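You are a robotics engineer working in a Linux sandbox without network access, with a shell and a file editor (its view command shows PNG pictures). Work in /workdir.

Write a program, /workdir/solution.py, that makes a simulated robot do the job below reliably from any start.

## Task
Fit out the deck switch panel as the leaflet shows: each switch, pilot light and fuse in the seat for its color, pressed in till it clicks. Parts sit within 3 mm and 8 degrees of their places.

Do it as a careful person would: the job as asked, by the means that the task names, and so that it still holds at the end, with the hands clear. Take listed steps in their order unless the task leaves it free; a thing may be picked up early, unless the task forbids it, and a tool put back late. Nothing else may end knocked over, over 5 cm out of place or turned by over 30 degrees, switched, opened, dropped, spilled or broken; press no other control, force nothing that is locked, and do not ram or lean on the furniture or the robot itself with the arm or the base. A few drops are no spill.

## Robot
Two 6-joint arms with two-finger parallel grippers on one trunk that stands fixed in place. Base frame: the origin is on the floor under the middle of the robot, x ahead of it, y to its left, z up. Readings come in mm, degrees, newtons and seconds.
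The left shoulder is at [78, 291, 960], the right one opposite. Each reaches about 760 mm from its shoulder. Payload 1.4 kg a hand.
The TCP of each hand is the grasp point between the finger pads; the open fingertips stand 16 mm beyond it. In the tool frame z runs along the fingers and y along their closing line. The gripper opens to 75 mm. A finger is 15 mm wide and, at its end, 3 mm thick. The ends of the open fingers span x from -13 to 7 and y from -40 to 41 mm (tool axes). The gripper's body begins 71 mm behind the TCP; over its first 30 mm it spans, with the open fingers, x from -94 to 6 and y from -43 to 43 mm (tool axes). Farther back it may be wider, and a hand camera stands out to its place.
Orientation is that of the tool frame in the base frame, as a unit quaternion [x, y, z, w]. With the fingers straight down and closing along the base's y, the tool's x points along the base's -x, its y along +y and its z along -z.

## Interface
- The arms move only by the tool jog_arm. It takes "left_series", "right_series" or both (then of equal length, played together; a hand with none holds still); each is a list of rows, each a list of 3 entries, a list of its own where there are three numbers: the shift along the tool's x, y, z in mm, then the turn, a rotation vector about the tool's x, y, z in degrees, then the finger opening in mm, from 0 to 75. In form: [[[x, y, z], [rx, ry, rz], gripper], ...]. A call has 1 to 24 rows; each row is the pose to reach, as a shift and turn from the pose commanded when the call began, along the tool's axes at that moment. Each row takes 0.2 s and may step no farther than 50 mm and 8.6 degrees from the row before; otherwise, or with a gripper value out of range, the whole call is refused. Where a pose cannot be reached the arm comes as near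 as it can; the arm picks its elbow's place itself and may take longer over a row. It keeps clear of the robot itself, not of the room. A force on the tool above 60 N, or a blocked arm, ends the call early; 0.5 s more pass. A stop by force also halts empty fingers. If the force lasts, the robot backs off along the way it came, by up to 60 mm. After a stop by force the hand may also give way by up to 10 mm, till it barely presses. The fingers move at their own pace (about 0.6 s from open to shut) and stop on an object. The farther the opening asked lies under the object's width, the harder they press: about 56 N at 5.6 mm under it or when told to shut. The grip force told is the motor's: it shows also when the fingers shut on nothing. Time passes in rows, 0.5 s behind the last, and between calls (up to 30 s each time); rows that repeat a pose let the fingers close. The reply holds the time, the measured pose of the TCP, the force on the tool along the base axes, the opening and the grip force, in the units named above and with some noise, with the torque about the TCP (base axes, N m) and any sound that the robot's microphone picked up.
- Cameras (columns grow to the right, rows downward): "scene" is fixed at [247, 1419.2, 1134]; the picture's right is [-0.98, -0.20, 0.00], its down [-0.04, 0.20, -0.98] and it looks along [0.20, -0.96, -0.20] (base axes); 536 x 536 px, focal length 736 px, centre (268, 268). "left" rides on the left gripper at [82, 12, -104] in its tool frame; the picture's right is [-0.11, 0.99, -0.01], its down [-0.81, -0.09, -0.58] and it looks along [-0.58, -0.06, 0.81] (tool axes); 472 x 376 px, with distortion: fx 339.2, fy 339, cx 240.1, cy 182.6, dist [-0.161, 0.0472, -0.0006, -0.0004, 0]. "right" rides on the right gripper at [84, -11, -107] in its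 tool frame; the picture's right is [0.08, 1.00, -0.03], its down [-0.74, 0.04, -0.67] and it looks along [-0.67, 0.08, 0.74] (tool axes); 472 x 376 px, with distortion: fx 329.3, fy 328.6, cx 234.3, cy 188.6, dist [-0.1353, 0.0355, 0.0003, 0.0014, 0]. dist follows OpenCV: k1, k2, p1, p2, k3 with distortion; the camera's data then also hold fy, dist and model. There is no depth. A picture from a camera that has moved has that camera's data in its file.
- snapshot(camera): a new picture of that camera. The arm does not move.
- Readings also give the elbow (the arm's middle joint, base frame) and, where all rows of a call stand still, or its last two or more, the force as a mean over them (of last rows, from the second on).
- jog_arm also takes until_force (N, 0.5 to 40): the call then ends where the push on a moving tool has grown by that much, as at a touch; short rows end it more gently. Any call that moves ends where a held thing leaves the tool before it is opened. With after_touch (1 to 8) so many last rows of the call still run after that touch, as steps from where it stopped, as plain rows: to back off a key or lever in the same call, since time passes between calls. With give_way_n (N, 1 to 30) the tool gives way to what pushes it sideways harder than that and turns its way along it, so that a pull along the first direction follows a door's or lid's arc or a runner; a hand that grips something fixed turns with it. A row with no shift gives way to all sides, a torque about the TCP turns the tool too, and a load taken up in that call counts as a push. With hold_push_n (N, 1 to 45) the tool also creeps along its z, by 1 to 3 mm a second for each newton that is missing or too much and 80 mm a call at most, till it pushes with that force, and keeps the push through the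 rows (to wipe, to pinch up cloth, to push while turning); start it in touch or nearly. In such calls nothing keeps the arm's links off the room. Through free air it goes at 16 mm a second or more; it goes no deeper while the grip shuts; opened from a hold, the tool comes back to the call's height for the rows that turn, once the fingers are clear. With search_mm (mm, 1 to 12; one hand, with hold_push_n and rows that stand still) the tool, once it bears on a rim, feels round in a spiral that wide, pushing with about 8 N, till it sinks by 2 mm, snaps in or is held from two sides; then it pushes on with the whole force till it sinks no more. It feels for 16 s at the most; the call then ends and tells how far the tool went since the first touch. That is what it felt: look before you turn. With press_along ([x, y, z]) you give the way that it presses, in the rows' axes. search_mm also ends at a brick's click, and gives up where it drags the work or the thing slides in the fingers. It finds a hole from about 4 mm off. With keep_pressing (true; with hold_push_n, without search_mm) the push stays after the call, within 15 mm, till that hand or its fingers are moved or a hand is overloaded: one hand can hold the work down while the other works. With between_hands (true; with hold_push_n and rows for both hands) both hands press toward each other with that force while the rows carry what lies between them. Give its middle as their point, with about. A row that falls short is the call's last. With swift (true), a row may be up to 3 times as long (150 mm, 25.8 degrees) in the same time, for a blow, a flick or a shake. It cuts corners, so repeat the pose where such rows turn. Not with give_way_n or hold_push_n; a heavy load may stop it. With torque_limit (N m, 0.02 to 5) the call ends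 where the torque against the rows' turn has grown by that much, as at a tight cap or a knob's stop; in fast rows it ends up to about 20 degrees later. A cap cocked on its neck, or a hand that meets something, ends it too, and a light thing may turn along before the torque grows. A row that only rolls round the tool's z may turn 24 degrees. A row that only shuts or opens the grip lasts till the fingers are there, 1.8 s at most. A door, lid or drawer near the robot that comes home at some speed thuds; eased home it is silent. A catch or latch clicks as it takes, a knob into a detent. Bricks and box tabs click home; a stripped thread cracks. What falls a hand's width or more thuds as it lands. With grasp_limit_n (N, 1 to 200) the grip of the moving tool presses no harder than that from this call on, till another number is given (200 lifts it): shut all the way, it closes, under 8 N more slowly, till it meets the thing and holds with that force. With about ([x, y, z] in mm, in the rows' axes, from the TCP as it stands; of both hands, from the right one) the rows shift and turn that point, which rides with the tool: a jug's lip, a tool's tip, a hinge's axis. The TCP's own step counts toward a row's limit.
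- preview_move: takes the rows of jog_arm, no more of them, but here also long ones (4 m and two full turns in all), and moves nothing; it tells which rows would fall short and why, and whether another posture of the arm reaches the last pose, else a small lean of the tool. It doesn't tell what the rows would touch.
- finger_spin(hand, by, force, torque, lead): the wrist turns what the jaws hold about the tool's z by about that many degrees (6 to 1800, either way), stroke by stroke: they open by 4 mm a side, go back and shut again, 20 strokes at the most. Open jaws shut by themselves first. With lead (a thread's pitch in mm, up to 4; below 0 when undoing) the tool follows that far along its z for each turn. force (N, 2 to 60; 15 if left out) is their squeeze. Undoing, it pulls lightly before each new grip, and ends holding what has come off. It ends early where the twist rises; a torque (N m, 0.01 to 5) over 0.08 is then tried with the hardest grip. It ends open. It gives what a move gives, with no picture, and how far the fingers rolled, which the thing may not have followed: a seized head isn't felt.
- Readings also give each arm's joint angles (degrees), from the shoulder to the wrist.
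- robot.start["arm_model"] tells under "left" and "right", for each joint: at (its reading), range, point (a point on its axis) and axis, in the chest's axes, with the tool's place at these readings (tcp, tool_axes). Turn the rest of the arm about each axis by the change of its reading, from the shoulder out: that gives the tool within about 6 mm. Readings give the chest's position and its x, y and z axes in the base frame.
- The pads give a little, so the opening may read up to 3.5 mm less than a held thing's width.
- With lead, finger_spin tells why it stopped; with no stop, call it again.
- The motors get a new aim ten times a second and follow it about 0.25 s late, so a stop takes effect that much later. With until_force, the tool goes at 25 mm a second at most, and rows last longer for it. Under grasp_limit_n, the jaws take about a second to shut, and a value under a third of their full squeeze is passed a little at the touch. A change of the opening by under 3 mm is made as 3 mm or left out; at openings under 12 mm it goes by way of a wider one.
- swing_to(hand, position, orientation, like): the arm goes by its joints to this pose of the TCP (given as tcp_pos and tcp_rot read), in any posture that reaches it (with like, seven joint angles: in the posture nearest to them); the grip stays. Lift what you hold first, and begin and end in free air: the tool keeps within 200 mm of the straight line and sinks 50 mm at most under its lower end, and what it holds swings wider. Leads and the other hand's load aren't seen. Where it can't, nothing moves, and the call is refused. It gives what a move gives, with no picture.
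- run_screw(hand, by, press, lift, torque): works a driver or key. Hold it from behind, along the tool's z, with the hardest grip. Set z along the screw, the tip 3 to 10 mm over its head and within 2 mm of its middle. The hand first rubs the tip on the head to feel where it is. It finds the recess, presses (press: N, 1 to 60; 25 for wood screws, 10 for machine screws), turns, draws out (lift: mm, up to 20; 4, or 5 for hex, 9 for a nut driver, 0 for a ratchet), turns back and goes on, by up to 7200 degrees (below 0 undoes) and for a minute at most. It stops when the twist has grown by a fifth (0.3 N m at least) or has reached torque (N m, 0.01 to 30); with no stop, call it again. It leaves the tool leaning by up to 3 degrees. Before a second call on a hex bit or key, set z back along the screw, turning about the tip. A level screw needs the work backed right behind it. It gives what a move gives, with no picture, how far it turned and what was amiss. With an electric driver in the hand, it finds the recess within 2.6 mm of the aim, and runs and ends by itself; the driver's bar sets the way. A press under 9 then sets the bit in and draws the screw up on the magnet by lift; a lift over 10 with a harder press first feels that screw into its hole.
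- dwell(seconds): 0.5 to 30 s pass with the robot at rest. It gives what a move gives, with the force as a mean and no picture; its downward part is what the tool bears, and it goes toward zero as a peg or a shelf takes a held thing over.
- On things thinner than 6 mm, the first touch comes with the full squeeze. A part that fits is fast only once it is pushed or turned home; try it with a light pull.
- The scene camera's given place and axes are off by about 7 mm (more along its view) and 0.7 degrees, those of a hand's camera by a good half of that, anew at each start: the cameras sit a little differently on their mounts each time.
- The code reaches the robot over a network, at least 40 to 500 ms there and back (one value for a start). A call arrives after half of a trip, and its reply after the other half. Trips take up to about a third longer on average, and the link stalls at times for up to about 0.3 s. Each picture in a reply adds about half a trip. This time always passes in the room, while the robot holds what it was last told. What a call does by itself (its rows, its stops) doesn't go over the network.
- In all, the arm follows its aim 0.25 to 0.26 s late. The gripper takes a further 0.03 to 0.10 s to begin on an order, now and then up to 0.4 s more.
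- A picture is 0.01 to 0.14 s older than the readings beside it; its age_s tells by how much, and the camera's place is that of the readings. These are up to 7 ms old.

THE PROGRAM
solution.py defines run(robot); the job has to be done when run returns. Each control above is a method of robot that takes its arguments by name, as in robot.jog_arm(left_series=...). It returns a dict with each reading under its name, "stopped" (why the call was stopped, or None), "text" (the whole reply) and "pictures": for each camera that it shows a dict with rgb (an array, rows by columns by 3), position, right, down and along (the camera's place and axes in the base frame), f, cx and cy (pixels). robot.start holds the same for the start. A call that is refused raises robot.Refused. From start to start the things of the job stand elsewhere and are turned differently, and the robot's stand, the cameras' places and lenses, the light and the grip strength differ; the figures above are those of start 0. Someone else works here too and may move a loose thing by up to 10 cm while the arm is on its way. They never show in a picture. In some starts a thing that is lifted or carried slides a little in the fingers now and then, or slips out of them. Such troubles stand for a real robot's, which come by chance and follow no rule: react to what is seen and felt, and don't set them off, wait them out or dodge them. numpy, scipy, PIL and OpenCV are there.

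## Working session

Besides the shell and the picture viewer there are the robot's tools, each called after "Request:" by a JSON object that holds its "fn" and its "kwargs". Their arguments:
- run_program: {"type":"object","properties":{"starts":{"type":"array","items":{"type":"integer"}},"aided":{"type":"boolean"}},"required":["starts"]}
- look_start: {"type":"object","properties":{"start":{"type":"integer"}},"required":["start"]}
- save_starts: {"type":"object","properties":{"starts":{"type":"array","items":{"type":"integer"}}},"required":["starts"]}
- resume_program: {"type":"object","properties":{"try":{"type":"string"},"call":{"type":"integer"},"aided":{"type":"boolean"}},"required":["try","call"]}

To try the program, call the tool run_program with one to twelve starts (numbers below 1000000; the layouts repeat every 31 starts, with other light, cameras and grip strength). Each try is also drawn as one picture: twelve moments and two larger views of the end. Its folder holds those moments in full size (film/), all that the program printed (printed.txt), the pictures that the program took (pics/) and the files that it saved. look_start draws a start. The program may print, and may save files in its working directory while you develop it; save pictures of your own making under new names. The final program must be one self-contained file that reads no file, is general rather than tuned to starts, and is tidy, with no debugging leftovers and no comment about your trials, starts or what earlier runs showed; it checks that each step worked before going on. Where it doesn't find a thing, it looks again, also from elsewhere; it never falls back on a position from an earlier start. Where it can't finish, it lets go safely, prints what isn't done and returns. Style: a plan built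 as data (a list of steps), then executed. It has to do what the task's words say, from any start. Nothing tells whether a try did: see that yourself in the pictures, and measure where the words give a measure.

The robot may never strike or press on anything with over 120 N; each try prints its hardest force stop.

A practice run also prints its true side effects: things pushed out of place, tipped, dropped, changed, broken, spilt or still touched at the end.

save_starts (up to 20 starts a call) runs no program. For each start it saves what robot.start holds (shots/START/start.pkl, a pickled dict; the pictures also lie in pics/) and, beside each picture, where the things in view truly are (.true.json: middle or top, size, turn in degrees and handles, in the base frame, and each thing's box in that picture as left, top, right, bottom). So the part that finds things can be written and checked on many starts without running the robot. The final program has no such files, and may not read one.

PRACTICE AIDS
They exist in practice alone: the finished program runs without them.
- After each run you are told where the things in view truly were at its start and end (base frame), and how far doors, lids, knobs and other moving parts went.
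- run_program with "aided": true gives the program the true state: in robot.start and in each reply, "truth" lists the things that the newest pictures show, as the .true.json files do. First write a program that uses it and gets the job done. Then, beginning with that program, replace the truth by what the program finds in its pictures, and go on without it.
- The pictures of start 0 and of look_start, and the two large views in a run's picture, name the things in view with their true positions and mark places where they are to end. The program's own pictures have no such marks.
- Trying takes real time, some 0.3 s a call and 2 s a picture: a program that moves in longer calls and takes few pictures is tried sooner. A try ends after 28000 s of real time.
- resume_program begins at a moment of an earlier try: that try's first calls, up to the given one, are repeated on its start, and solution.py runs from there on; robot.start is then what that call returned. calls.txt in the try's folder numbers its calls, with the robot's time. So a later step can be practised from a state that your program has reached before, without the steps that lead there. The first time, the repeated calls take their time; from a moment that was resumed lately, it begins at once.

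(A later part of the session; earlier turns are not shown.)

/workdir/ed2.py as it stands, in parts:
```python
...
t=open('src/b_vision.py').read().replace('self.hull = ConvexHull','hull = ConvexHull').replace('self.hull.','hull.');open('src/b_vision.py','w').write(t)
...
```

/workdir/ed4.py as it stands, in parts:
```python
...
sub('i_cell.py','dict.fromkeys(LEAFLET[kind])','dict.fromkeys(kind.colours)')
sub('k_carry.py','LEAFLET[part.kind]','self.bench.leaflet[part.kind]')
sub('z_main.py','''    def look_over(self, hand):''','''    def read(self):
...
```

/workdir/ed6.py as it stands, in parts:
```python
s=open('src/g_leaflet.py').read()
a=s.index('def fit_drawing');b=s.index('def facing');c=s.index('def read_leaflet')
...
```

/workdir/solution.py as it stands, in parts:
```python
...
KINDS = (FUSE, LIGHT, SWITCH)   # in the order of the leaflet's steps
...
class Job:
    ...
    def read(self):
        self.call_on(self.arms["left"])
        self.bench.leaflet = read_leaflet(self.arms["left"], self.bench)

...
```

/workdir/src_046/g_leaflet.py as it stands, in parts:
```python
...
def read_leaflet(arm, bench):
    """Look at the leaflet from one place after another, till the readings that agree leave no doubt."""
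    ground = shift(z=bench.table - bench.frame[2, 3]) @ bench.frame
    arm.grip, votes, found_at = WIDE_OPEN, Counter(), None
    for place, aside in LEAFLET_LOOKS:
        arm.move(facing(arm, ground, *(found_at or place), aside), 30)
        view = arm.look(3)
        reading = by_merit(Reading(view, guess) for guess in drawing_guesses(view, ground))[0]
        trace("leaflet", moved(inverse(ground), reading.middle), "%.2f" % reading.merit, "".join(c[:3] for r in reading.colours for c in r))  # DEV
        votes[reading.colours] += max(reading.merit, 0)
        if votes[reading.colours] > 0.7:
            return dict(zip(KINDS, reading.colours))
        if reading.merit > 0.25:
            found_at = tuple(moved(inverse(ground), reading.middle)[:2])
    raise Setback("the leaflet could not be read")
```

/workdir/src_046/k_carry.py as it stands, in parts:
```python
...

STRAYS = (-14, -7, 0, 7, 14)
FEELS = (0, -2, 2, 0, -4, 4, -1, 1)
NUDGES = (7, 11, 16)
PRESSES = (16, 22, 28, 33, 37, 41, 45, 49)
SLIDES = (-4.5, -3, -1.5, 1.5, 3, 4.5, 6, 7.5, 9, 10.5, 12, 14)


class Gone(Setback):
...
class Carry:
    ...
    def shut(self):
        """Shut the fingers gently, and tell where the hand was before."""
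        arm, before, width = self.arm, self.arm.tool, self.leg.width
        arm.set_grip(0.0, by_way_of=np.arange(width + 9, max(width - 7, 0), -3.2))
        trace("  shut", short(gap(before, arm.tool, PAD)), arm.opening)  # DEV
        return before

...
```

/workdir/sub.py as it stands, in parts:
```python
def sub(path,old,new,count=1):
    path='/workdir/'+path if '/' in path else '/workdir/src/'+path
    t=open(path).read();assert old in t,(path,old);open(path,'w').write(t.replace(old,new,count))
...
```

View /workdir/v/a.png

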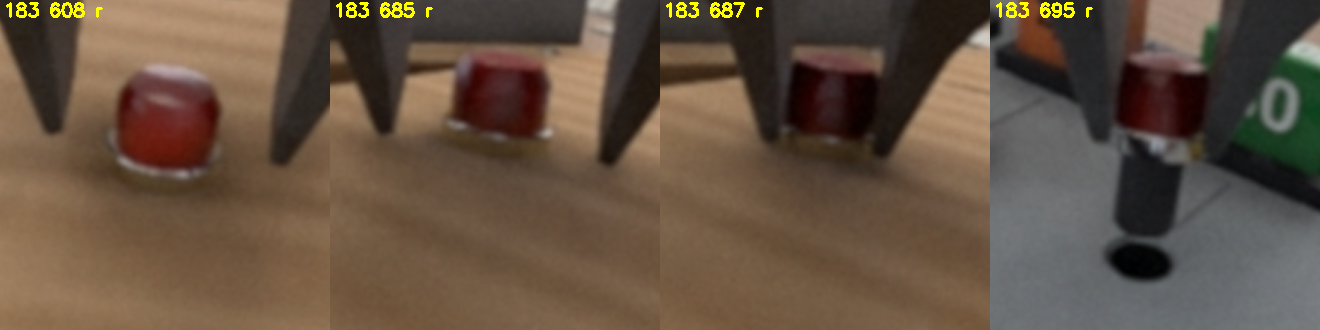

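```bash
cd /workdir && python - <<'E'
from sub import sub
sub('k_carry.py','by_way_of=np.arange(width + 9, max(width - 7, 0), -3.2))','by_way_of=width + np.array(CLOSING))')
sub('k_carry.py','''FEELS = ''','''CLOSING = (9, 5.8, 2.6, -0.6, -3.8, -3.8, -3.8)
FEELS = ''')
sub('k_carry.py','''STRAYS = (-14, -7, 0, 7, 14)
CLOSING = (9, 5.8, 2.6, -0.6, -3.8, -3.8, -3.8)
FEELS = (0, -2, 2, 0, -4, 4, -1, 1)
NUDGES = (7, 11, 16)
PRESSES = (16, 22, 28, 33, 37, 41, 45, 49)
SLIDES = (-4.5, -3, -1.5, 1.5, 3, 4.5, 6, 7.5, 9, 10.5, 12, 14)
''','''STRAYS = (-14, -7, 0, 7, 14)                    # how far the panel may seem to be off
CLOSING = (9, 5.8, 2.6, -0.6, -3.8, -3.8, -3.8)  # the opening, over a part's width, before the full squeeze
FEELS = (0, -2, 2, 0, -4, 4, -1, 1)             # how far ahead of its place a hole is felt for
NUDGES = (7, 11, 16)                            # forces that help a part into its hole
PRESSES = (16, 22, 28, 33, 37, 41, 45, 49)      # forces that press it home
SLIDES = (-4.5, -3, -1.5, 1.5, 3, 4.5, 6, 7.5, 9, 10.5, 12, 14)     # how far it may have slid in the fingers
'''.replace('   # how far the','    # how far the').replace('   # how far ahead','    # how far ahead').replace('   # forces','    # forces'))
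sub('g_leaflet.py','''        votes[reading.colours] += max(reading.merit, 0)
        if votes[reading.colours] > 0.7:
            return dict(zip(KINDS, reading.colours))
        if reading.merit > 0.25:''','''        if reading.merit > 0:
            votes[reading.colours] += 0.15 + reading.merit
        if votes[reading.colours] > 0.85:
            return dict(zip(KINDS, reading.colours))
        if reading.merit > 0.15:''')
E
python build.py final; cp -r src src_047
awk 'length>120{print FILENAME": "FNR}' solution.py
grep -n -E 'DEV|trace|show\(|traceback|dev_job|checkpoint|save_state|pickle|open\(|\.debug|\.force\b|\.wound|\.tries|short\(' solution.py
python - <<'E'
import ast,builtins,symtable,collections,re
src=open('/workdir/solution.py').read();tree=ast.parse(src)
ns={};exec(compile(src,'s','exec'),ns)
def walk(t):
    for s in t.get_symbols():
        if s.is_global() and s.is_referenced() and s.get_name() not in ns and not hasattr(builtins,s.get_name()): print('undefined',s.get_name(),t.get_name())
        if t.get_type()=='function' and s.is_local() and not s.is_referenced() and not s.get_name().startswith(('_','.')) and not any(s.get_name() in c.get_identifiers() for c in t.get_children()): print('unused local',s.get_name(),t.get_name())
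    for c in t.get_children(): walk(c)
walk(symtable.symtable(src,'s','exec'))
words=collections.Counter(re.findall(r'\w+',src))
print('once',[n for n in ns if words[n]==1],[n.name for n in ast.walk(tree) if isinstance(n,ast.FunctionDef) and words[n.name]==1])
E
sed -n '/^# Reading from the leaflet/,/^# The work place/p' solution.py
```

```text
2209 lines
undefined kind top
undefined side top
undefined chosen top
unused local angles lathed
unused local half seat_outline
unused local view dark_stages
unused local outline dark_stages
unused local panel expected
unused local model allow_for_strays
unused local panel allow_for_strays
unused local sightings calibrate
unused local size calibrate
unused local sighting calibrate
unused local sign rocker_half
unused local profile rocker_half
unused local aside genexpr
unused local kind genexpr
unused local self holes
unused local self levels
unused local x levels
unused local y levels
unused local before screens
unused local distance screens
unused local self hole_mask
unused local taken is_clear
unused local steady open_places
unused local skews __init__
unused local hold holds
unused local self cheapest
unused local source cheapest
unused local leg cheapest
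unused local legs route
unused local misfit share_out
unused local floor lies
unused local pivot lies
unused local bench make_out
unused local down sight_held
unused local robot __init__
unused local arms next_leg
unused local colour next_leg
unused local kind genexpr
once [] ['__post_init__']
# Reading from the leaflet's view of the finished panel which colour goes in which seat
# ---------------------------------------------------------------------------

DRAWING = Solid(list(itertools.product((PANEL_FRONT, PANEL_BACK), (-176, 176), (-0.1, 0))))
DRAWING_STANCE = shift(z=59.5) @ turn(1, -60 * DEG) @ sized(0.328)      # over the table, leaning back
LEAFLET_SIZES = 1.05 ** np.arange(-1, 5)
# red, green and blue in print, against the grey of the panel's face
INKS = {"red": (1.2, 0.5, 0.5), "orange": (1.55, 0.93, 0.63), "yellow": (1.6, 1.35, 0.72), "green": (0.56, 0.92, 0.62),
        "blue": (0.55, 0.72, 1.12), "black": (0.42, 0.42, 0.42), "white": (1.6, 1.55, 1.5)}
# where to look for the drawing, in the panel's frame, and from how many degrees aside
LEAFLET_LOOKS = (((175, 105), 0), ((240, 105), 8), ((145, 70), -8), ((145, 140), 14), ((240, 60), -14), ((240, 150), 0))


def drawing_outline(eye):
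    return DRAWING.outline(eye, 16)


def drawing_guesses(view, ground):
    """The likeliest poses of dark drawings on white paper behind the panel, whose frame on the table is `ground`."""
    places = itertools.product(range(110, 320, 10), range(0, 220, 4), [0], DEG * np.arange(-24, 25, 8))
    places = inverse(view.pose) @ ground @ np.array([upright(*place) for place in places])
    edge = drawing_outline(UP)[:, :3]
    for size in LEAFLET_SIZES:
        poses = places @ sized(size) @ DRAWING_STANCE
        outside, inside = (sample(view.soft, view.project(edge * stretch @ poses[:, :3, :3].swapaxes(1, 2)
                                                          + poses[:, None, :3, 3]))
                           for stretch in ((1.15, 1.04, 1), (0.85, 0.96, 1)))
        contrasts = np.clip(outside - inside, -0.4, 0.4).mean(axis=1)
        for _ in range(3):
            best = poses[contrasts.argmax()]
            contrasts[np.linalg.norm(poses[:, :3, 3] - best[:3, 3], axis=1) < 40] = -1
            yield best


class Reading:
    """The order of the kit's colours in a drawing. Its merit, up to 1, is that of the worst drawn part."""

    def __init__(self, view, guess):
        fit = fit_edges(view, lambda values: guess @ motion(values), (20, 20, 25, 0.08, 0.02, 0.01),
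                        dark_stages(view, drawing_outline, (8, 4, 2, 2)))
        seats, face = (moved(fit.pose, [[(ROW[kind.name], y + aside, 0) for y in COLUMNS] for kind in KINDS])
                       for aside in (0, PITCH / 2))
        grey = np.median(sample(view.rgb, view.project(face)), axis=(0, 1)).clip(1)
        self.middle, self.colours = (view.pose @ fit.pose)[:3, 3], ()
        self.merit = float(fit.share > 0.7 and view.shows(seats).all())
        for kind, tints in zip(KINDS, sample(view.rgb, view.project(seats)) / grey):
            inks = np.array([INKS[colour] for colour in kind.colours])
            order = linear_sum_assignment(((tints[:, None] - inks) ** 2).sum(axis=2))[1]
            misses = np.linalg.norm(tints - inks[order], axis=1) / np.linalg.norm(inks[order] - 1, axis=1)
            self.colours += (tuple(kind.colours[number] for number in order),)
            self.merit = min(self.merit, 1 - misses.max())


def facing(arm, ground, x, y, aside):
    """A pose over the panel from which the camera has a drawing at (x, y) in sight, clear of the fingers."""
    spot, short = moved(ground, [x, y, 150]), x - 50
    toward = spot - arm_foot(arm.hand)
    over_panel = upright(*spot, np.arctan2(toward[1], toward[0]) + aside * DEG) @ shift(-short)
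    return within_reach(arm, over_panel @ pointing(0, np.arctan2(short + 130, 120) - 22 * DEG), 8)


def read_leaflet(arm, bench):
    """Look at the leaflet from one place after another, till the readings that agree leave no doubt."""
    ground = shift(z=bench.table - bench.frame[2, 3]) @ bench.frame
    arm.grip, votes, found_at = WIDE_OPEN, Counter(), None
    for place, aside in LEAFLET_LOOKS:
        arm.move(facing(arm, ground, *(found_at or place), aside), 30)
        view = arm.look(3)
        reading = by_merit(Reading(view, guess) for guess in drawing_guesses(view, ground))[0]
        if reading.merit > 0:
            votes[reading.colours] += 0.15 + reading.merit
        if votes[reading.colours] > 0.85:
            return dict(zip(KINDS, reading.colours))
        if reading.merit > 0.15:
            found_at = tuple(moved(inverse(ground), reading.middle)[:2])
    raise Setback("the leaflet could not be read")


# ---------------------------------------------------------------------------
# The work place, and routes for the parts across it
```

```bash
cd /workdir && wc -l solution.py && python -c "import ast;ast.parse(open('solution.py').read())" && sed -n 1,200p solution.py
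```

```text
2207 solution.py
"""Fit out the deck switch panel: fuses, then pilot lights, then switches, each pressed in till it clicks.

The job is a plan of steps, each with a check (make_plan). First both hands look at the empty panel from many
postures, which tells where the panel is and how the hands differ from their readings. Then the hands' cameras read
the seats' colours from the leaflet and find the parts. Each part is routed to its seat, lowered into it under the
camera's eye, and pressed with a growing force till its click is heard. A part that has been moved or has slipped
away is searched for and fetched.

Lengths are in mm, forces in newtons, and angles in radians unless they are said to be degrees.
"""

import itertools
from collections import Counter
from collections.abc import Callable
from contextlib import suppress
from copy import copy
from dataclasses import dataclass, replace
from functools import cached_property

import cv2
import numpy as np
from scipy.optimize import linear_sum_assignment
from scipy.spatial import ConvexHull
from scipy.spatial.transform import Rotation

# ---------------------------------------------------------------------------
# Rigid motions, as 4 x 4 matrices in mm
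# ---------------------------------------------------------------------------

DEG = np.pi / 180
UP = np.array([0.0, 0.0, 1.0])


def shift(x=0.0, y=0.0, z=0.0):
    pose = np.eye(4)
    pose[:3, 3] = x, y, z
    return pose


def turn(axis, angle):
    """A turn about the x (0), y (1) or z (2) axis."""
    i, j = (axis + 1) % 3, (axis + 2) % 3
    pose = np.eye(4)
    pose[i, i] = pose[j, j] = np.cos(angle)
    pose[j, i] = np.sin(angle)
    pose[i, j] = -pose[j, i]
    return pose


def motion(vector):
    """The pose for six numbers: a shift and a rotation vector."""
    pose = shift(*vector[:3])
    pose[:3, :3] = cv2.Rodrigues(np.array(vector[3:6], float))[0]
    return pose


def motion_vector(pose):
    return np.r_[pose[:3, 3], Rotation.from_matrix(pose[:3, :3]).as_rotvec()]


def gap(start, end, point=(0.0, 0.0, 0.0)):
    """The shift of a point that rides with a pose, and the turn, from `start` to `end`, in the room's axes."""
    return np.r_[moved(end, point) - moved(start, point), motion_vector(end @ inverse(start))[3:]]


def travel(start, end):
    """The length of the way between two poses in mm, with a turn counted as an arc."""
    way = gap(start, end)
    return max(np.linalg.norm(way[:3]), 300 * np.linalg.norm(way[3:]))


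def between(start, end, share):
    """The pose that lies `share` of the way along the straight line from `start` to `end`."""
    return start @ motion(share * motion_vector(inverse(start) @ end))


def sized(scale):
    return np.diag([scale, scale, scale, 1.0])


def inverse(pose):
    return np.linalg.inv(pose)


def moved(pose, points):
    return np.asarray(points, float) @ pose[:3, :3].T + pose[:3, 3]


def upright(x, y, z, yaw):
    return shift(x, y, z) @ turn(2, yaw)


def yaw_of(pose):
    """The heading of a pose, taken from its y axis."""
    return np.arctan2(-pose[0, 1], pose[1, 1])


def unit(vectors):
    return vectors / np.maximum(np.linalg.norm(vectors, axis=-1, keepdims=True), 1e-9)


# ---------------------------------------------------------------------------
# The arms' kinematics
# ---------------------------------------------------------------------------

SIDE = {"left": 1, "right": -1}
JOINT_RANGE = DEG * np.array([[-148, 173], [-88, 118], [2, 165], [-88, 88], [2, 178], [-118, 118]])
UPPER_ARM, FOREARM, WRIST = 264.0, (-60.0, 0.0, 245.0), 74.0
HAND = (44.0, 0.0, 166.4)
LINK_WEIGHTS = ((1, 12.2, (0, 0, 132)), (2, 8.4, (-54, 0, 121)), (3, 4.5, (0, 0, 60)), (4, 9.5, (0, 0, 66)))
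USUAL_POSTURE = DEG * np.array([0, 40, 90, 45, 90, 0])


def arm_foot(hand):
    return np.array([60.0, 300.0 * SIDE[hand], 960.0])


def joint_frames(hand, q):
    """The frames of the six joints and of the TCP."""
    sense = -SIDE[hand]
    links = [shift(*arm_foot(hand)) @ turn(2, sense * q[0]),
             shift(20) @ turn(1, q[1]),
             shift(z=UPPER_ARM) @ turn(1, q[2]),
             shift(*FOREARM) @ turn(1, q[3]),
             shift(z=WRIST) @ turn(0, sense * (q[4] - np.pi / 2)),
             turn(2, sense * q[5]),
             shift(*HAND)]
    return list(itertools.accumulate(links, np.matmul))


def tool_pose(hand, q):
    return joint_frames(hand, q)[-1]


def jacobian(hand, q):
    """The TCP's shift (mm) and turn in the base frame for a radian of each joint."""
    frames = joint_frames(hand, q)
    sense = -SIDE[hand]
    axes = np.array([sign * frame[:3, axis] for frame, axis, sign
                     in zip(frames, (2, 1, 1, 1, 0, 2), (sense, 1, 1, 1, sense, sense))])
    levers = frames[-1][:3, 3] - np.array([frame[:3, 3] for frame in frames[:6]])
    return np.vstack([np.cross(axes, levers).T, axes.T])


def joint_angles(hand, pose):
    """The elbow-up joint angles for a pose, and how many mm the arm could still stretch."""
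    sense = -SIDE[hand]
    wrist = moved(pose, -np.array(HAND)) - arm_foot(hand)
    heading = np.arctan2(wrist[1], wrist[0])
    axes = turn(2, -heading) @ pose
    pitch = np.arctan2(axes[0, 2], axes[2, 2]) % (2 * np.pi)
    out = np.hypot(wrist[0], wrist[1]) - 20 - WRIST * np.sin(pitch)
    high = wrist[2] - WRIST * np.cos(pitch)
    span, forearm = np.hypot(out, high), np.linalg.norm(FOREARM)
    bend = np.arccos(np.clip((span**2 - UPPER_ARM**2 - forearm**2) / (2 * UPPER_ARM * forearm), -1, 1))
    shoulder = np.arctan2(out, high) - np.arctan2(forearm * np.sin(bend), UPPER_ARM + forearm * np.cos(bend))
    elbow = bend + np.arctan2(-FOREARM[0], FOREARM[2])
    q = np.array([sense * heading, shoulder, elbow, pitch - shoulder - elbow,
                  np.pi / 2 - sense * np.arcsin(np.clip(axes[1, 2], -1, 1)),
                  sense * np.arctan2(axes[1, 0], axes[1, 1])])
    return q, UPPER_ARM + forearm - span


def pointing(yaw, lean):
    """Fingers down, leaning by `lean` toward the heading `yaw` and closing level, across it."""
    return turn(2, yaw) @ turn(1, np.pi - lean)


# ---------------------------------------------------------------------------
# Pictures, and fitting the edges of a known shape to them
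# ---------------------------------------------------------------------------

# hue, how far it may stray, and the least saturation
PAINTS = {"red": (5, 21, 0.5), "orange": (26, 15, 0.6), "yellow": (47, 17, 0.6),
          "green": (132, 50, 0.22), "blue": (235, 48, 0.16)}


def hue_gap(first, second):
    return np.abs((first - second + 180) % 360 - 180)


class View:
    """One picture with its lens. Points are given in the camera's own frame."""

    def __init__(self, picture, cast=1.0):
        self.picture, self.rgb = picture, np.float32(picture["rgb"] / cast)
        self.light = 255 * (self.rgb / 255) ** 2.2
        self.gray = self.light.mean(axis=2)
        self.soft = cv2.GaussianBlur(np.log(self.rgb.mean(axis=2) + 20), (0, 0), 1.0)
        self.lens = np.r_[picture["f"], picture.get("fy", picture["f"]), picture["cx"], picture["cy"],
                          picture.get("dist", np.zeros(5))]
        self.pose = shift(*picture["position"])
        axes = np.array([picture["right"], picture["down"], picture["along"]]).T
        self.pose[:3, :3] = Rotation.from_matrix(axes).as_matrix()
        self.read_pose, self.read_lens = self.pose, self.lens
        self.q = self.loads = self.tool = None  # the state of the arm that took it
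        self.screens = []                       # what stands in the way: (solid, pose, margin)
        self.masks = {}

    def project(self, points, lens=None):
```

Request:
{"fn": "run_program", "kwargs": {"starts": [190,191,192,193,194,195,196,197,198,199,200,201]}}

```text
start 190: the program ran to its end; ended at 1625 s after 934 calls; force stops 0; side effects: none; picture: runs/047_start190/film.png
truly, at the start (base frame, mm): rocker switch middle [669.0, 288.0, 760.0], turned 76.0 degrees; pilot light middle [450.0, -181.0, 763.0], turned -13.0 degrees; fuse middle [572.0, -247.0, 767.0], turned -115.0 degrees; rocker switch middle [412.0, 264.0, 760.0], turned -145.0 degrees; pilot light middle [374.0, -321.0, 763.0], turned 10.0 degrees; fuse middle [585.0, -345.0, 767.0], turned 61.0 degrees; rocker switch middle [456.0, 387.0, 760.0], turned 66.0 degrees; pilot light middle [464.0, -279.0, 763.0], turned 61.0 degrees; fuse middle [623.0, -275.0, 767.0], turned 65.0 degrees; rocker switch middle [475.0, 446.0, 760.0], turned 94.0 degrees; pilot light middle [412.0, -251.0, 763.0], turned -114.0 degrees; fuse middle [495.0, -387.0, 767.0], turned -119.0 degrees; rocker switch middle [622.0, 362.0, 760.0], turned 74.0 degrees; pilot light middle [502.0, -209.0, 763.0], turned 38.0 degrees; fuse middle [534.0, -317.0, 767.0], turned 65.0 degrees; rocker switch middle [599.0, 469.0, 760.0], turned -81.0 degrees
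truly, at the end (base frame, mm): rocker switch middle [541.0, 117.0, 789.0], turned 85.0 degrees; pilot light middle [593.0, 163.0, 791.0], turned 23.0 degrees; fuse middle [636.0, 160.0, 801.0], turned -95.0 degrees; pilot light middle [577.0, -36.0, 791.0], turned 35.0 degrees; fuse middle [632.0, 110.0, 801.0], turned 85.0 degrees; rocker switch middle [536.0, 68.0, 789.0], turned 85.0 degrees; pilot light middle [585.0, 63.0, 791.0], turned 103.0 degrees; fuse middle [627.0, 60.0, 801.0], turned 85.0 degrees; rocker switch middle [532.0, 18.0, 789.0], turned 85.0 degrees; pilot light middle [581.0, 14.0, 791.0], turned -99.0 degrees; fuse middle [623.0, 11.0, 801.0], turned -95.0 degrees; rocker switch middle [528.0, -32.0, 789.0], turned 85.0 degrees; pilot light middle [589.0, 113.0, 791.0], turned 62.0 degrees; fuse middle [615.0, -89.0, 801.0], turned 85.0 degrees; rocker switch middle [524.0, -82.0, 789.0], turned -95.0 degrees; pilot light middle [572.0, -86.0, 791.0], turned -58.0 degrees

start 191: the program ran to its end; ended at 2020 s after 924 calls; force stops 0; side effects: none; picture: runs/047_start191/film.png
truly, at the start (base frame, mm): rocker switch middle [335.0, 312.0, 760.0], turned 57.0 degrees; pilot light middle [423.0, -326.0, 762.0], turned -153.0 degrees; fuse middle [539.0, -176.0, 766.0], turned -60.0 degrees; rocker switch middle [353.0, 151.0, 760.0], turned 80.0 degrees; pilot light middle [387.0, -264.0, 762.0], turned 177.0 degrees; fuse middle [611.0, -299.0, 766.0], turned 120.0 degrees; rocker switch middle [497.0, 363.0, 760.0], turned -115.0 degrees; pilot light middle [432.0, -238.0, 762.0], turned 0.0 degrees; fuse middle [530.0, -264.0, 766.0], turned -60.0 degrees; rocker switch middle [584.0, 391.0,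 760.0], turned -68.0 degrees; pilot light middle [504.0, -361.0, 762.0], turned -34.0 degrees; fuse middle [566.0, -325.0, 766.0], turned 120.0 degrees; rocker switch middle [606.0, 305.0, 760.0], turned -95.0 degrees; pilot light middle [468.0, -299.0, 762.0], turned -17.0 degrees; fuse middle [494.0, -202.0, 766.0], turned 120.0 degrees; rocker switch middle [596.0, 468.0, 760.0], turned -117.0 degrees
truly, at the end (base frame, mm): rocker switch middle [507.0, 124.0, 786.0], turned 90.0 degrees; pilot light middle [551.0, 79.0, 787.0], turned -100.0 degrees; fuse middle [589.0, 168.0, 796.0], turned -90.0 degrees; rocker switch middle [507.0, 168.0, 786.0], turned 90.0 degrees; pilot light middle [551.0, 123.0, 787.0], turned -135.0 degrees; fuse middle [589.0, 123.0, 796.0], turned 90.0 degrees; rocker switch middle [507.0, 79.0, 786.0], turned -90.0 degrees; pilot light middle [551.0, 168.0, 787.0], turned 45.0 degrees; fuse middle [589.0, 79.0, 796.0], turned -90.0 degrees; rocker switch middle [507.0, 34.0, 786.0], turned -90.0 degrees; pilot light middle [550.0, -56.0, 787.0], turned 11.0 degrees; fuse middle [589.0, 34.0, 796.0], turned 90.0 degrees; rocker switch middle [507.0, -11.0, 786.0], turned -90.0 degrees; pilot light middle [551.0, -11.0, 787.0], turned 24.0 degrees; fuse middle [589.0, -11.0, 796.0], turned 90.0 degrees; rocker switch middle [507.0, -55.0, 786.0], turned -90.0 degrees

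start 192: the program ran to its end; ended at 1848 s after 926 calls; force stops 0; side effects: none; picture: runs/047_start192/film.png
truly, at the start (base frame, mm): rocker switch middle [430.0, 489.0, 755.0], turned 75.0 degrees; pilot light middle [407.0, -265.0, 757.0], turned 1.0 degrees; fuse middle [572.0, -169.0, 761.0], turned 100.0 degrees; rocker switch middle [349.0, 457.0, 755.0], turned -93.0 degrees; pilot light middle [469.0, -328.0, 757.0], turned 52.0 degrees; fuse middle [582.0, -240.0, 761.0], turned 98.0 degrees; rocker switch middle [526.0, 389.0, 755.0], turned 88.0 degrees; pilot light middle [459.0, -257.0, 757.0], turned 180.0 degrees; fuse middle [540.0, -318.0, 761.0], turned 98.0 degrees; rocker switch middle [423.0, 417.0, 755.0], turned -73.0 degrees; pilot light middle [448.0, -186.0, 757.0], turned -70.0 degrees; fuse middle [530.0, -247.0, 761.0], turned 98.0 degrees; rocker switch middle [518.0, 333.0, 755.0], turned -94.0 degrees; pilot light middle [417.0, -336.0, 757.0], turned -167.0 degrees; fuse middle [519.0, -176.0, 761.0], turned 98.0 degrees; rocker switch middle [452.0, 326.0, 755.0], turned -140.0 degrees
truly, at the end (base frame, mm): rocker switch middle [499.0, 167.0, 781.0], turned 92.0 degrees; pilot light middle [542.0, 213.0, 782.0], turned 58.0 degrees; fuse middle [580.0, 215.0, 791.0], turned 92.0 degrees; rocker switch middle [498.0, 212.0, 781.0], turned -88.0 degrees; pilot light middle [547.0, 34.0, 782.0], turned 92.0 degrees; fuse middle [582.0, 170.0, 791.0], turned 92.0 degrees; rocker switch middle [503.0, 33.0, 781.0], turned 92.0 degrees; pilot light middle [545.0, 124.0, 782.0], turned -136.0 degrees; fuse middle [583.0, 125.0, 791.0], turned 92.0 degrees; rocker switch middle [502.0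, 77.0, 781.0], turned -88.0 degrees; pilot light middle [548.0, -11.0, 782.0], turned -65.0 degrees; fuse middle [584.0, 80.0, 791.0], turned 92.0 degrees; rocker switch middle [501.0, 122.0, 781.0], turned -88.0 degrees; pilot light middle [543.0, 169.0, 782.0], turned -120.0 degrees; fuse middle [585.0, 35.0, 791.0], turned 92.0 degrees; rocker switch middle [504.0, -12.0, 781.0], turned -88.0 degrees

start 193: the program ran to its end; ended at 2069 s after 1069 calls; force stops 1, the hardest at 130 N; side effects: none; picture: runs/047_start193/film.png
truly, at the start (base frame, mm): rocker switch middle [407.0, 316.0, 757.0], turned -147.0 degrees; pilot light middle [357.0, -355.0, 759.0], turned -37.0 degrees; fuse middle [536.0, -207.0, 763.0], turned 91.0 degrees; rocker switch middle [589.0, 249.0, 757.0], turned 103.0 degrees; pilot light middle [356.0, -209.0, 759.0], turned 71.0 degrees; fuse middle [484.0, -354.0, 763.0], turned -89.0 degrees; rocker switch middle [474.0, 407.0, 757.0], turned -116.0 degrees; pilot light middle [410.0, -282.0, 759.0], turned 37.0 degrees; fuse middle [537.0, -281.0, 763.0], turned -89.0 degrees; rocker switch middle [379.0, 231.0, 757.0], turned -67.0 degrees; pilot light middle [356.0, -282.0, 759.0], turned 167.0 degrees; fuse middle [483.0, -281.0, 763.0], turned -89.0 degrees; rocker switch middle [497.0, 248.0, 757.0], turned -61.0 degrees; pilot light middle [409.0, -209.0, 759.0], turned -171.0 degrees; fuse middle [482.0, -208.0, 763.0], turned 91.0 degrees; rocker switch middle [609.0, 334.0, 757.0], turned 82.0 degrees
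truly, at the end (base frame, mm): rocker switch middle [516.0, 105.0, 783.0], turned -96.0 degrees; pilot light middle [556.0, 55.0, 785.0], turned 27.0 degrees; fuse middle [605.0, 142.0, 794.0], turned 84.0 degrees; rocker switch middle [521.0, 151.0, 783.0], turned 84.0 degrees; pilot light middle [561.0, 100.0, 785.0], turned 101.0 degrees; fuse middle [600.0, 96.0, 794.0], turned -96.0 degrees; rocker switch middle [501.0, -31.0, 783.0], turned -96.0 degrees; pilot light middle [566.0, 146.0, 785.0], turned 78.0 degrees; fuse middle [595.0, 50.0, 794.0], turned -96.0 degrees; rocker switch middle [506.0, 14.0, 783.0], turned -96.0 degrees; pilot light middle [551.0, 9.0, 785.0], turned -165.0 degrees; fuse middle [590.0, 5.0, 794.0], turned -96.0 degrees; rocker switch middle [511.0, 60.0, 783.0], turned -96.0 degrees; pilot light middle [546.0, -36.0, 785.0], turned -149.0 degrees; fuse middle [585.0, -40.0, 794.0], turned 84.0 degrees; rocker switch middle [497.0, -77.0, 783.0], turned 84.0 degrees

start 194: the program ran to its end; ended at 1728 s after 990 calls; force stops 0; side effects: none; picture: runs/047_start194/film.png
truly, at the start (base frame, mm): rocker switch middle [497.0, 521.0, 751.0], turned 62.0 degrees; pilot light middle [493.0, -173.0, 753.0], turned 32.0 degrees; fuse middle [700.0, -278.0, 757.0], turned 106.0 degrees; pilot light middle [524.0, -316.0, 753.0], turned 81.0 degrees; fuse middle [632.0, -218.0, 757.0], turned -82.0 degrees; rocker switch middle [483.0, 318.0, 751.0], turned 127.0 degrees; pilot light middle [561.0, -233.0, 753.0], turned -163.0 degrees; fuse middle [670.0, -135.0, 757.0], turned 102.0 degrees; rocker switch middle [348.0, 269.0, 751.0], turned -71.0 degrees; pilot light middle [508.0, -245.0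, 753.0], turned 68.0 degrees; fuse middle [685.0, -207.0, 757.0], turned -78.0 degrees; rocker switch middle [336.0, 210.0, 751.0], turned -77.0 degrees; pilot light middle [545.0, -162.0, 753.0], turned 67.0 degrees; fuse middle [617.0, -146.0, 757.0], turned -82.0 degrees; rocker switch middle [528.0, 465.0, 751.0], turned -105.0 degrees; pilot light middle [576.0, -305.0, 753.0], turned 116.0 degrees
truly, at the end (base frame, mm): rocker switch middle [513.0, 179.0, 777.0], turned 94.0 degrees; pilot light middle [554.0, 228.0, 779.0], turned 56.0 degrees; fuse middle [593.0, 231.0, 788.0], turned 94.0 degrees; rocker switch middle [510.0, 225.0, 777.0], turned -86.0 degrees; pilot light middle [567.0, 45.0, 779.0], turned 114.0 degrees; fuse middle [596.0, 185.0, 788.0], turned -86.0 degrees; rocker switch middle [522.0, 42.0, 777.0], turned 94.0 degrees; pilot light middle [561.0, 137.0, 779.0], turned -132.0 degrees; fuse middle [600.0, 139.0, 788.0], turned 94.0 degrees; rocker switch middle [519.0, 88.0, 777.0], turned -86.0 degrees; pilot light middle [564.0, 91.0, 779.0], turned 112.0 degrees; fuse middle [603.0, 93.0, 788.0], turned -86.0 degrees; rocker switch middle [516.0, 133.0, 777.0], turned -86.0 degrees; pilot light middle [558.0, 182.0, 779.0], turned 102.0 degrees; fuse middle [606.0, 47.0, 788.0], turned -86.0 degrees; rocker switch middle [525.0, -4.0, 777.0], turned -86.0 degrees

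start 195: the program ran to its end; ended at 1798 s after 1008 calls; force stops 0; side effects: none; picture: runs/047_start195/film.png
truly, at the start (base frame, mm): rocker switch middle [671.0, 309.0, 749.0], turned -57.0 degrees; pilot light middle [397.0, -254.0, 751.0], turned 73.0 degrees; fuse middle [582.0, -253.0, 755.0], turned 90.0 degrees; rocker switch middle [365.0, 314.0, 749.0], turned -78.0 degrees; pilot light middle [397.0, -329.0, 751.0], turned 37.0 degrees; fuse middle [527.0, -328.0, 755.0], turned -90.0 degrees; rocker switch middle [342.0, 441.0, 749.0], turned -125.0 degrees; pilot light middle [452.0, -329.0, 751.0], turned 76.0 degrees; fuse middle [527.0, -178.0, 755.0], turned -90.0 degrees; rocker switch middle [583.0, 391.0, 749.0], turned 91.0 degrees; pilot light middle [452.0, -253.0, 751.0], turned 131.0 degrees; fuse middle [582.0, -328.0, 755.0], turned 90.0 degrees; rocker switch middle [473.0, 329.0, 749.0], turned -54.0 degrees; pilot light middle [451.0, -178.0, 751.0], turned -63.0 degrees; fuse middle [527.0, -253.0, 755.0], turned -93.0 degrees; rocker switch middle [534.0, 488.0, 749.0], turned 115.0 degrees
truly, at the end (base frame, mm): rocker switch middle [515.0, 175.0, 776.0], turned -85.0 degrees; pilot light middle [557.0, 226.0, 778.0], turned 112.0 degrees; fuse middle [597.0, 229.0, 787.0], turned 95.0 degrees; rocker switch middle [511.0, 222.0, 776.0], turned -85.0 degrees; pilot light middle [574.0, 38.0, 778.0], turned 73.0 degrees; fuse middle [601.0, 183.0, 787.0], turned -85.0 degrees; rocker switch middle [528.0, 34.0, 776.0], turned -85.0 degrees; pilot light middle [565.0, 132.0, 778.0], turned 120.0 degrees; fuse middle [606.0, 135.0, 787.0], turned -85.0 degrees; rocker switch middle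 [532.0, -13.0, 776.0], turned 95.0 degrees; pilot light middle [578.0, -9.0, 778.0], turned 167.0 degrees; fuse middle [610.0, 88.0, 787.0], turned 95.0 degrees; rocker switch middle [519.0, 128.0, 776.0], turned -85.0 degrees; pilot light middle [561.0, 179.0, 778.0], turned -27.0 degrees; fuse middle [614.0, 41.0, 787.0], turned -85.0 degrees; rocker switch middle [524.0, 81.0, 776.0], turned 95.0 degrees

start 196: the program ran to its end; ended at 1730 s after 925 calls; force stops 0; side effects: none; picture: runs/047_start196/film.png
truly, at the start (base frame, mm): rocker switch middle [533.0, 271.0, 750.0], turned -121.0 degrees; pilot light middle [382.0, -357.0, 752.0], turned -65.0 degrees; fuse middle [532.0, -242.0, 756.0], turned -102.0 degrees; rocker switch middle [458.0, 357.0, 750.0], turned -72.0 degrees; pilot light middle [331.0, -347.0, 752.0], turned 55.0 degrees; fuse middle [504.0, -382.0, 756.0], turned -101.0 degrees; rocker switch middle [595.0, 398.0, 750.0], turned -130.0 degrees; pilot light middle [359.0, -207.0, 752.0], turned -176.0 degrees; fuse middle [481.0, -231.0, 756.0], turned 79.0 degrees; rocker switch middle [410.0, 189.0, 750.0], turned -115.0 degrees; pilot light middle [345.0, -277.0, 752.0], turned 99.0 degrees; fuse middle [453.0, -371.0, 756.0], turned -101.0 degrees; rocker switch middle [627.0, 197.0, 750.0], turned -98.0 degrees; pilot light middle [397.0, -287.0, 752.0], turned -175.0 degrees; fuse middle [467.0, -301.0, 756.0], turned 79.0 degrees; rocker switch middle [632.0, 259.0, 750.0], turned -100.0 degrees
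truly, at the end (base frame, mm): rocker switch middle [547.0, 80.0, 776.0], turned -96.0 degrees; pilot light middle [586.0, 31.0, 778.0], turned -11.0 degrees; fuse middle [634.0, 116.0, 786.0], turned -96.0 degrees; rocker switch middle [552.0, 125.0, 776.0], turned -96.0 degrees; pilot light middle [576.0, -58.0, 778.0], turned 94.0 degrees; fuse middle [629.0, 71.0, 786.0], turned -96.0 degrees; rocker switch middle [533.0, -54.0, 776.0], turned -96.0 degrees; pilot light middle [596.0, 120.0, 778.0], turned -136.0 degrees; fuse middle [624.0, 27.0, 786.0], turned 84.0 degrees; rocker switch middle [537.0, -9.0, 776.0], turned -96.0 degrees; pilot light middle [581.0, -14.0, 778.0], turned 121.0 degrees; fuse middle [619.0, -18.0, 787.0], turned -96.0 degrees; rocker switch middle [542.0, 35.0, 776.0], turned -96.0 degrees; pilot light middle [591.0, 75.0, 778.0], turned -131.0 degrees; fuse middle [614.0, -63.0, 786.0], turned 84.0 degrees; rocker switch middle [528.0, -98.0, 776.0], turned -96.0 degrees

start 197: the program ran to its end; ended at 2188 s after 990 calls; force stops 1, the hardest at 60 N; side effects: none; picture: runs/047_start197/film.png
truly, at the start (base frame, mm): rocker switch middle [463.0, 353.0, 751.0], turned -108.0 degrees; pilot light middle [455.0, -223.0, 753.0], turned -164.0 degrees; fuse middle [647.0, -196.0, 757.0], turned -60.0 degrees; rocker switch middle [439.0, 460.0, 751.0], turned -126.0 degrees; pilot light middle [491.0, -286.0, 753.0], turned -12.0 degrees; fuse middle [683.0, -259.0, 757.0], turned 120.0 degrees; rocker switch middle [523.0, 299.0, 751.0], turned 73.0 degrees; pilot light middle [501.0, -196.0, 753.0], turned 27.0 degrees; fuse middle [600.0, -223.0, 757.0], turned 116.0 degrees; rocker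 switch middle [352.0, 280.0, 751.0], turned -80.0 degrees; pilot light middle [574.0, -322.0, 753.0], turned -111.0 degrees; fuse middle [564.0, -160.0, 757.0], turned -60.0 degrees; rocker switch middle [440.0, 261.0, 751.0], turned -50.0 degrees; pilot light middle [537.0, -259.0, 753.0], turned 93.0 degrees; fuse middle [610.0, -133.0, 757.0], turned -60.0 degrees; rocker switch middle [626.0, 435.0, 751.0], turned 117.0 degrees
truly, at the end (base frame, mm): rocker switch middle [511.0, 203.0, 777.0], turned -89.0 degrees; pilot light middle [556.0, 203.0, 778.0], turned -129.0 degrees; fuse middle [595.0, 204.0, 787.0], turned -89.0 degrees; rocker switch middle [512.0, 157.0, 777.0], turned -89.0 degrees; pilot light middle [556.0, 158.0, 778.0], turned 34.0 degrees; fuse middle [595.0, 158.0, 787.0], turned 91.0 degrees; rocker switch middle [512.0, 112.0, 777.0], turned 91.0 degrees; pilot light middle [557.0, 112.0, 778.0], turned 48.0 degrees; fuse middle [596.0, 113.0, 787.0], turned 91.0 degrees; rocker switch middle [513.0, 66.0, 777.0], turned -89.0 degrees; pilot light middle [559.0, -24.0, 778.0], turned -81.0 degrees; fuse middle [596.0, 68.0, 788.0], turned -89.0 degrees; rocker switch middle [514.0, 20.0, 777.0], turned -89.0 degrees; pilot light middle [558.0, 21.0, 778.0], turned 124.0 degrees; fuse middle [597.0, 22.0, 788.0], turned -89.0 degrees; rocker switch middle [514.0, -25.0, 777.0], turned 91.0 degrees

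start 198: the program ran to its end; ended at 1698 s after 966 calls; force stops 1, the hardest at 60 N; side effects: none; picture: runs/047_start198/film.png
truly, at the start (base frame, mm): rocker switch middle [532.0, 456.0, 761.0], turned -44.0 degrees; pilot light middle [520.0, -205.0, 763.0], turned 133.0 degrees; fuse middle [601.0, -210.0, 768.0], turned 86.0 degrees; pilot light middle [467.0, -119.0, 763.0], turned -168.0 degrees; fuse middle [666.0, -134.0, 768.0], turned -94.0 degrees; rocker switch middle [460.0, 364.0, 761.0], turned -121.0 degrees; pilot light middle [526.0, -124.0, 763.0], turned 146.0 degrees; fuse middle [655.0, -296.0, 768.0], turned -94.0 degrees; rocker switch middle [328.0, 336.0, 761.0], turned -75.0 degrees; pilot light middle [515.0, -285.0, 763.0], turned -73.0 degrees; fuse middle [607.0, -130.0, 768.0], turned -94.0 degrees; rocker switch middle [390.0, 217.0, 761.0], turned -43.0 degrees; pilot light middle [461.0, -200.0, 763.0], turned -133.0 degrees; fuse middle [661.0, -215.0, 768.0], turned 86.0 degrees; rocker switch middle [603.0, 482.0, 761.0], turned -88.0 degrees; pilot light middle [455.0, -281.0, 763.0], turned -161.0 degrees
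truly, at the end (base frame, mm): rocker switch middle [494.0, 197.0, 790.0], turned -83.0 degrees; pilot light middle [549.0, 153.0, 792.0], turned 145.0 degrees; fuse middle [580.0, 259.0, 802.0], turned 97.0 degrees; rocker switch middle [488.0, 248.0, 790.0], turned -83.0 degrees; pilot light middle [543.0, 203.0, 792.0], turned -122.0 degrees; fuse middle [586.0, 208.0, 802.0], turned -83.0 degrees; rocker switch middle [500.0, 147.0, 790.0], turned -83.0 degrees; pilot light middle [538.0, 254.0, 792.0], turned -167.0 degrees; fuse middle [592.0, 158.0, 802.0], turned -83.0 degrees; rocker switch middle [506.0, 97.0, 790.0], turned -83.0 degrees; pilot light middle [567.0, 2.0, 792.0], turned -31.0 degrees; fuse middle [598.0, 107.0, 802.0], turned -83.0 degrees; rocker switch middle [512.0, 46.0, 790.0], turned -83.0 degrees; pilot light middle [561.0, 52.0, 792.0], turned -110.0 degrees; fuse middle [610.0, 6.0, 802.0], turned 97.0 degrees; rocker switch middle [518.0, -4.0, 790.0], turned -83.0 degrees

start 199: the program ran to its end; ended at 2072 s after 1036 calls; force stops 0; side effects: none; picture: runs/047_start199/film.png
truly, at the start (base frame, mm): rocker switch middle [668.0, 433.0, 758.0], turned -76.0 degrees; pilot light middle [422.0, -305.0, 760.0], turned 160.0 degrees; fuse middle [608.0, -221.0, 765.0], turned 92.0 degrees; rocker switch middle [346.0, 436.0, 758.0], turned -104.0 degrees; pilot light middle [478.0, -303.0, 760.0], turned -159.0 degrees; fuse middle [555.0, -300.0, 765.0], turned -88.0 degrees; rocker switch middle [483.0, 490.0, 758.0], turned -123.0 degrees; pilot light middle [416.0, -152.0, 760.0], turned -82.0 degrees; fuse middle [549.0, -147.0, 765.0], turned -88.0 degrees; rocker switch middle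 [541.0, 418.0, 758.0], turned -93.0 degrees; pilot light middle [475.0, -227.0, 760.0], turned 108.0 degrees; fuse middle [605.0, -145.0, 765.0], turned -85.0 degrees; rocker switch middle [376.0, 351.0, 758.0], turned -58.0 degrees; pilot light middle [419.0, -229.0, 760.0], turned 108.0 degrees; fuse middle [552.0, -224.0, 765.0], turned 92.0 degrees; rocker switch middle [513.0, 345.0, 758.0], turned -122.0 degrees
truly, at the end (base frame, mm): rocker switch middle [514.0, 194.0, 786.0], turned -86.0 degrees; pilot light middle [564.0, 150.0, 787.0], turned -172.0 degrees; fuse middle [598.0, 249.0, 797.0], turned 94.0 degrees; rocker switch middle [511.0, 242.0, 786.0], turned -86.0 degrees; pilot light middle [571.0, 54.0, 787.0], turned -115.0 degrees; fuse middle [602.0, 200.0, 797.0], turned -86.0 degrees; rocker switch middle [525.0, 51.0, 786.0], turned -86.0 degrees; pilot light middle [558.0, 245.0, 787.0], turned -35.0 degrees; fuse middle [605.0, 152.0, 797.0], turned -86.0 degrees; rocker switch middle [521.0, 98.0, 786.0], turned -86.0 degrees; fuse middle [609.0, 105.0, 797.0], turned -86.0 degrees; rocker switch middle [518.0, 146.0, 786.0], turned -86.0 degrees; pilot light middle [561.0, 198.0, 787.0], turned 156.0 degrees; fuse middle [612.0, 57.0, 797.0], turned 94.0 degrees; rocker switch middle [528.0, 3.0, 786.0], turned -86.0 degrees; pilot light middle [568.0, 102.0, 787.0], turned 86.0 degrees

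start 200: the program ran to its end; ended at 1747 s after 948 calls; force stops 0; side effects: none; picture: runs/047_start200/film.png
truly, at the start (base frame, mm): rocker switch middle [591.0, 492.0, 753.0], turned 62.0 degrees; pilot light middle [473.0, -216.0, 756.0], turned -177.0 degrees; fuse middle [552.0, -219.0, 760.0], turned -93.0 degrees; rocker switch middle [318.0, 370.0, 753.0], turned -114.0 degrees; pilot light middle [476.0, -136.0, 756.0], turned -123.0 degrees; fuse middle [610.0, -222.0, 760.0], turned 87.0 degrees; rocker switch middle [521.0, 401.0, 753.0], turned 103.0 degrees; pilot light middle [414.0, -213.0, 756.0], turned -161.0 degrees; fuse middle [607.0, -301.0, 760.0], turned -93.0 degrees; rocker switch middle [374.0, 286.0, 753.0], turned -123.0 degrees; pilot light middle [411.0, -292.0, 756.0], turned 56.0 degrees; fuse middle [556.0, -140.0, 760.0], turned -89.0 degrees; rocker switch middle [376.0, 425.0, 753.0], turned -83.0 degrees; pilot light middle [418.0, -133.0, 756.0], turned -81.0 degrees; fuse middle [614.0, -143.0, 760.0], turned 84.0 degrees; rocker switch middle [592.0, 374.0, 753.0], turned -94.0 degrees
truly, at the end (base frame, mm): rocker switch middle [496.0, 180.0, 782.0], turned 94.0 degrees; pilot light middle [548.0, 134.0, 784.0], turned -145.0 degrees; fuse middle [584.0, 235.0, 794.0], turned -86.0 degrees; rocker switch middle [493.0, 230.0, 782.0], turned -87.0 degrees; pilot light middle [554.0, 34.0, 784.0], turned -102.0 degrees; fuse middle [587.0, 186.0, 794.0], turned 94.0 degrees; rocker switch middle [505.0, 31.0, 782.0], turned 93.0 degrees; pilot light middle [542.0, 233.0, 784.0], turned -112.0 degrees; fuse middle [590.0, 136.0, 794.0], turned -86.0 degrees; rocker switch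 middle [502.0, 81.0, 782.0], turned -87.0 degrees; pilot light middle [551.0, 84.0, 784.0], turned 89.0 degrees; fuse middle [593.0, 86.0, 794.0], turned -86.0 degrees; rocker switch middle [499.0, 131.0, 782.0], turned -86.0 degrees; pilot light middle [545.0, 183.0, 784.0], turned -36.0 degrees; fuse middle [599.0, -14.0, 794.0], turned 94.0 degrees; rocker switch middle [508.0, -19.0, 782.0], turned -86.0 degrees

start 201: the program ran to its end; ended at 1751 s after 943 calls; force stops 0; side effects: none; picture: runs/047_start201/film.png
truly, at the start (base frame, mm): rocker switch middle [559.0, 298.0, 765.0], turned 98.0 degrees; pilot light middle [436.0, -208.0, 767.0], turned 127.0 degrees; fuse middle [549.0, -266.0, 771.0], turned 59.0 degrees; rocker switch middle [469.0, 279.0, 765.0], turned 127.0 degrees; pilot light middle [403.0, -273.0, 767.0], turned -156.0 degrees; fuse middle [597.0, -291.0, 771.0], turned 63.0 degrees; rocker switch middle [565.0, 218.0, 765.0], turned -66.0 degrees; pilot light middle [484.0, -233.0, 767.0], turned 117.0 degrees; fuse middle [564.0, -356.0, 771.0], turned -117.0 degrees; rocker switch middle [613.0, 443.0, 765.0], turned 91.0 degrees; pilot light middle [369.0, -338.0, 767.0], turned -93.0 degrees; fuse middle [516.0, -331.0, 771.0], turned 63.0 degrees; rocker switch middle [649.0, 309.0, 765.0], turned 73.0 degrees; pilot light middle [451.0, -298.0, 767.0], turned 69.0 degrees; fuse middle [482.0, -396.0, 771.0], turned 60.0 degrees; rocker switch middle [483.0, 458.0, 765.0], turned -131.0 degrees
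truly, at the end (base frame, mm): rocker switch middle [550.0, 134.0, 791.0], turned 86.0 degrees; pilot light middle [595.0, 130.0, 793.0], turned 153.0 degrees; fuse middle [634.0, 127.0, 802.0], turned 86.0 degrees; rocker switch middle [546.0, 88.0, 791.0], turned 86.0 degrees; pilot light middle [591.0, 84.0, 793.0], turned -110.0 degrees; fuse middle [630.0, 81.0, 802.0], turned 86.0 degrees; rocker switch middle [543.0, 42.0, 791.0], turned -94.0 degrees; pilot light middle [588.0, 39.0, 793.0], turned 127.0 degrees; fuse middle [627.0, 36.0, 802.0], turned -94.0 degrees; rocker switch middle [539.0, -4.0, 791.0], turned 86.0 degrees; pilot light middle [584.0, -7.0, 793.0], turned -77.0 degrees; fuse middle [623.0, -10.0, 802.0], turned 86.0 degrees; rocker switch middle [536.0, -50.0, 791.0], turned 86.0 degrees; pilot light middle [581.0, -53.0, 793.0], turned 95.0 degrees; fuse middle [616.0, -101.0, 802.0], turned 86.0 degrees; rocker switch middle [532.0, -95.0, 791.0], turned -94.0 degrees
```

```bash
cd /workdir && for d in runs/047_start*; do echo "$d: $(wc -c < $d/printed.txt) bytes printed: $(head -c 300 $d/printed.txt)"; done; ls runs/047_start193; head -5 runs/047_start193/calls.txt | cut -c1-400; grep -n -i -E "stop|force" runs/047_start193/calls.txt | cut -c1-300 | head -30
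```

```text
runs/047_start190: 0 bytes printed: 
runs/047_start191: 0 bytes printed: 
runs/047_start192: 0 bytes printed: 
runs/047_start193: 0 bytes printed: 
runs/047_start194: 0 bytes printed: 
runs/047_start195: 0 bytes printed: 
runs/047_start196: 0 bytes printed: 
runs/047_start197: 0 bytes printed: 
runs/047_start198: 0 bytes printed: 
runs/047_start199: 0 bytes printed: 
runs/047_start200: 0 bytes printed: 
runs/047_start201: 0 bytes printed: 
calls.txt
film
film.png
pics
printed.txt
solution.py
1 0.9 s swing_to
2 2.0 s swing_to
3 7.6 s jog_arm
4 8.9 s jog_arm
5 9.0 s snapshot
```

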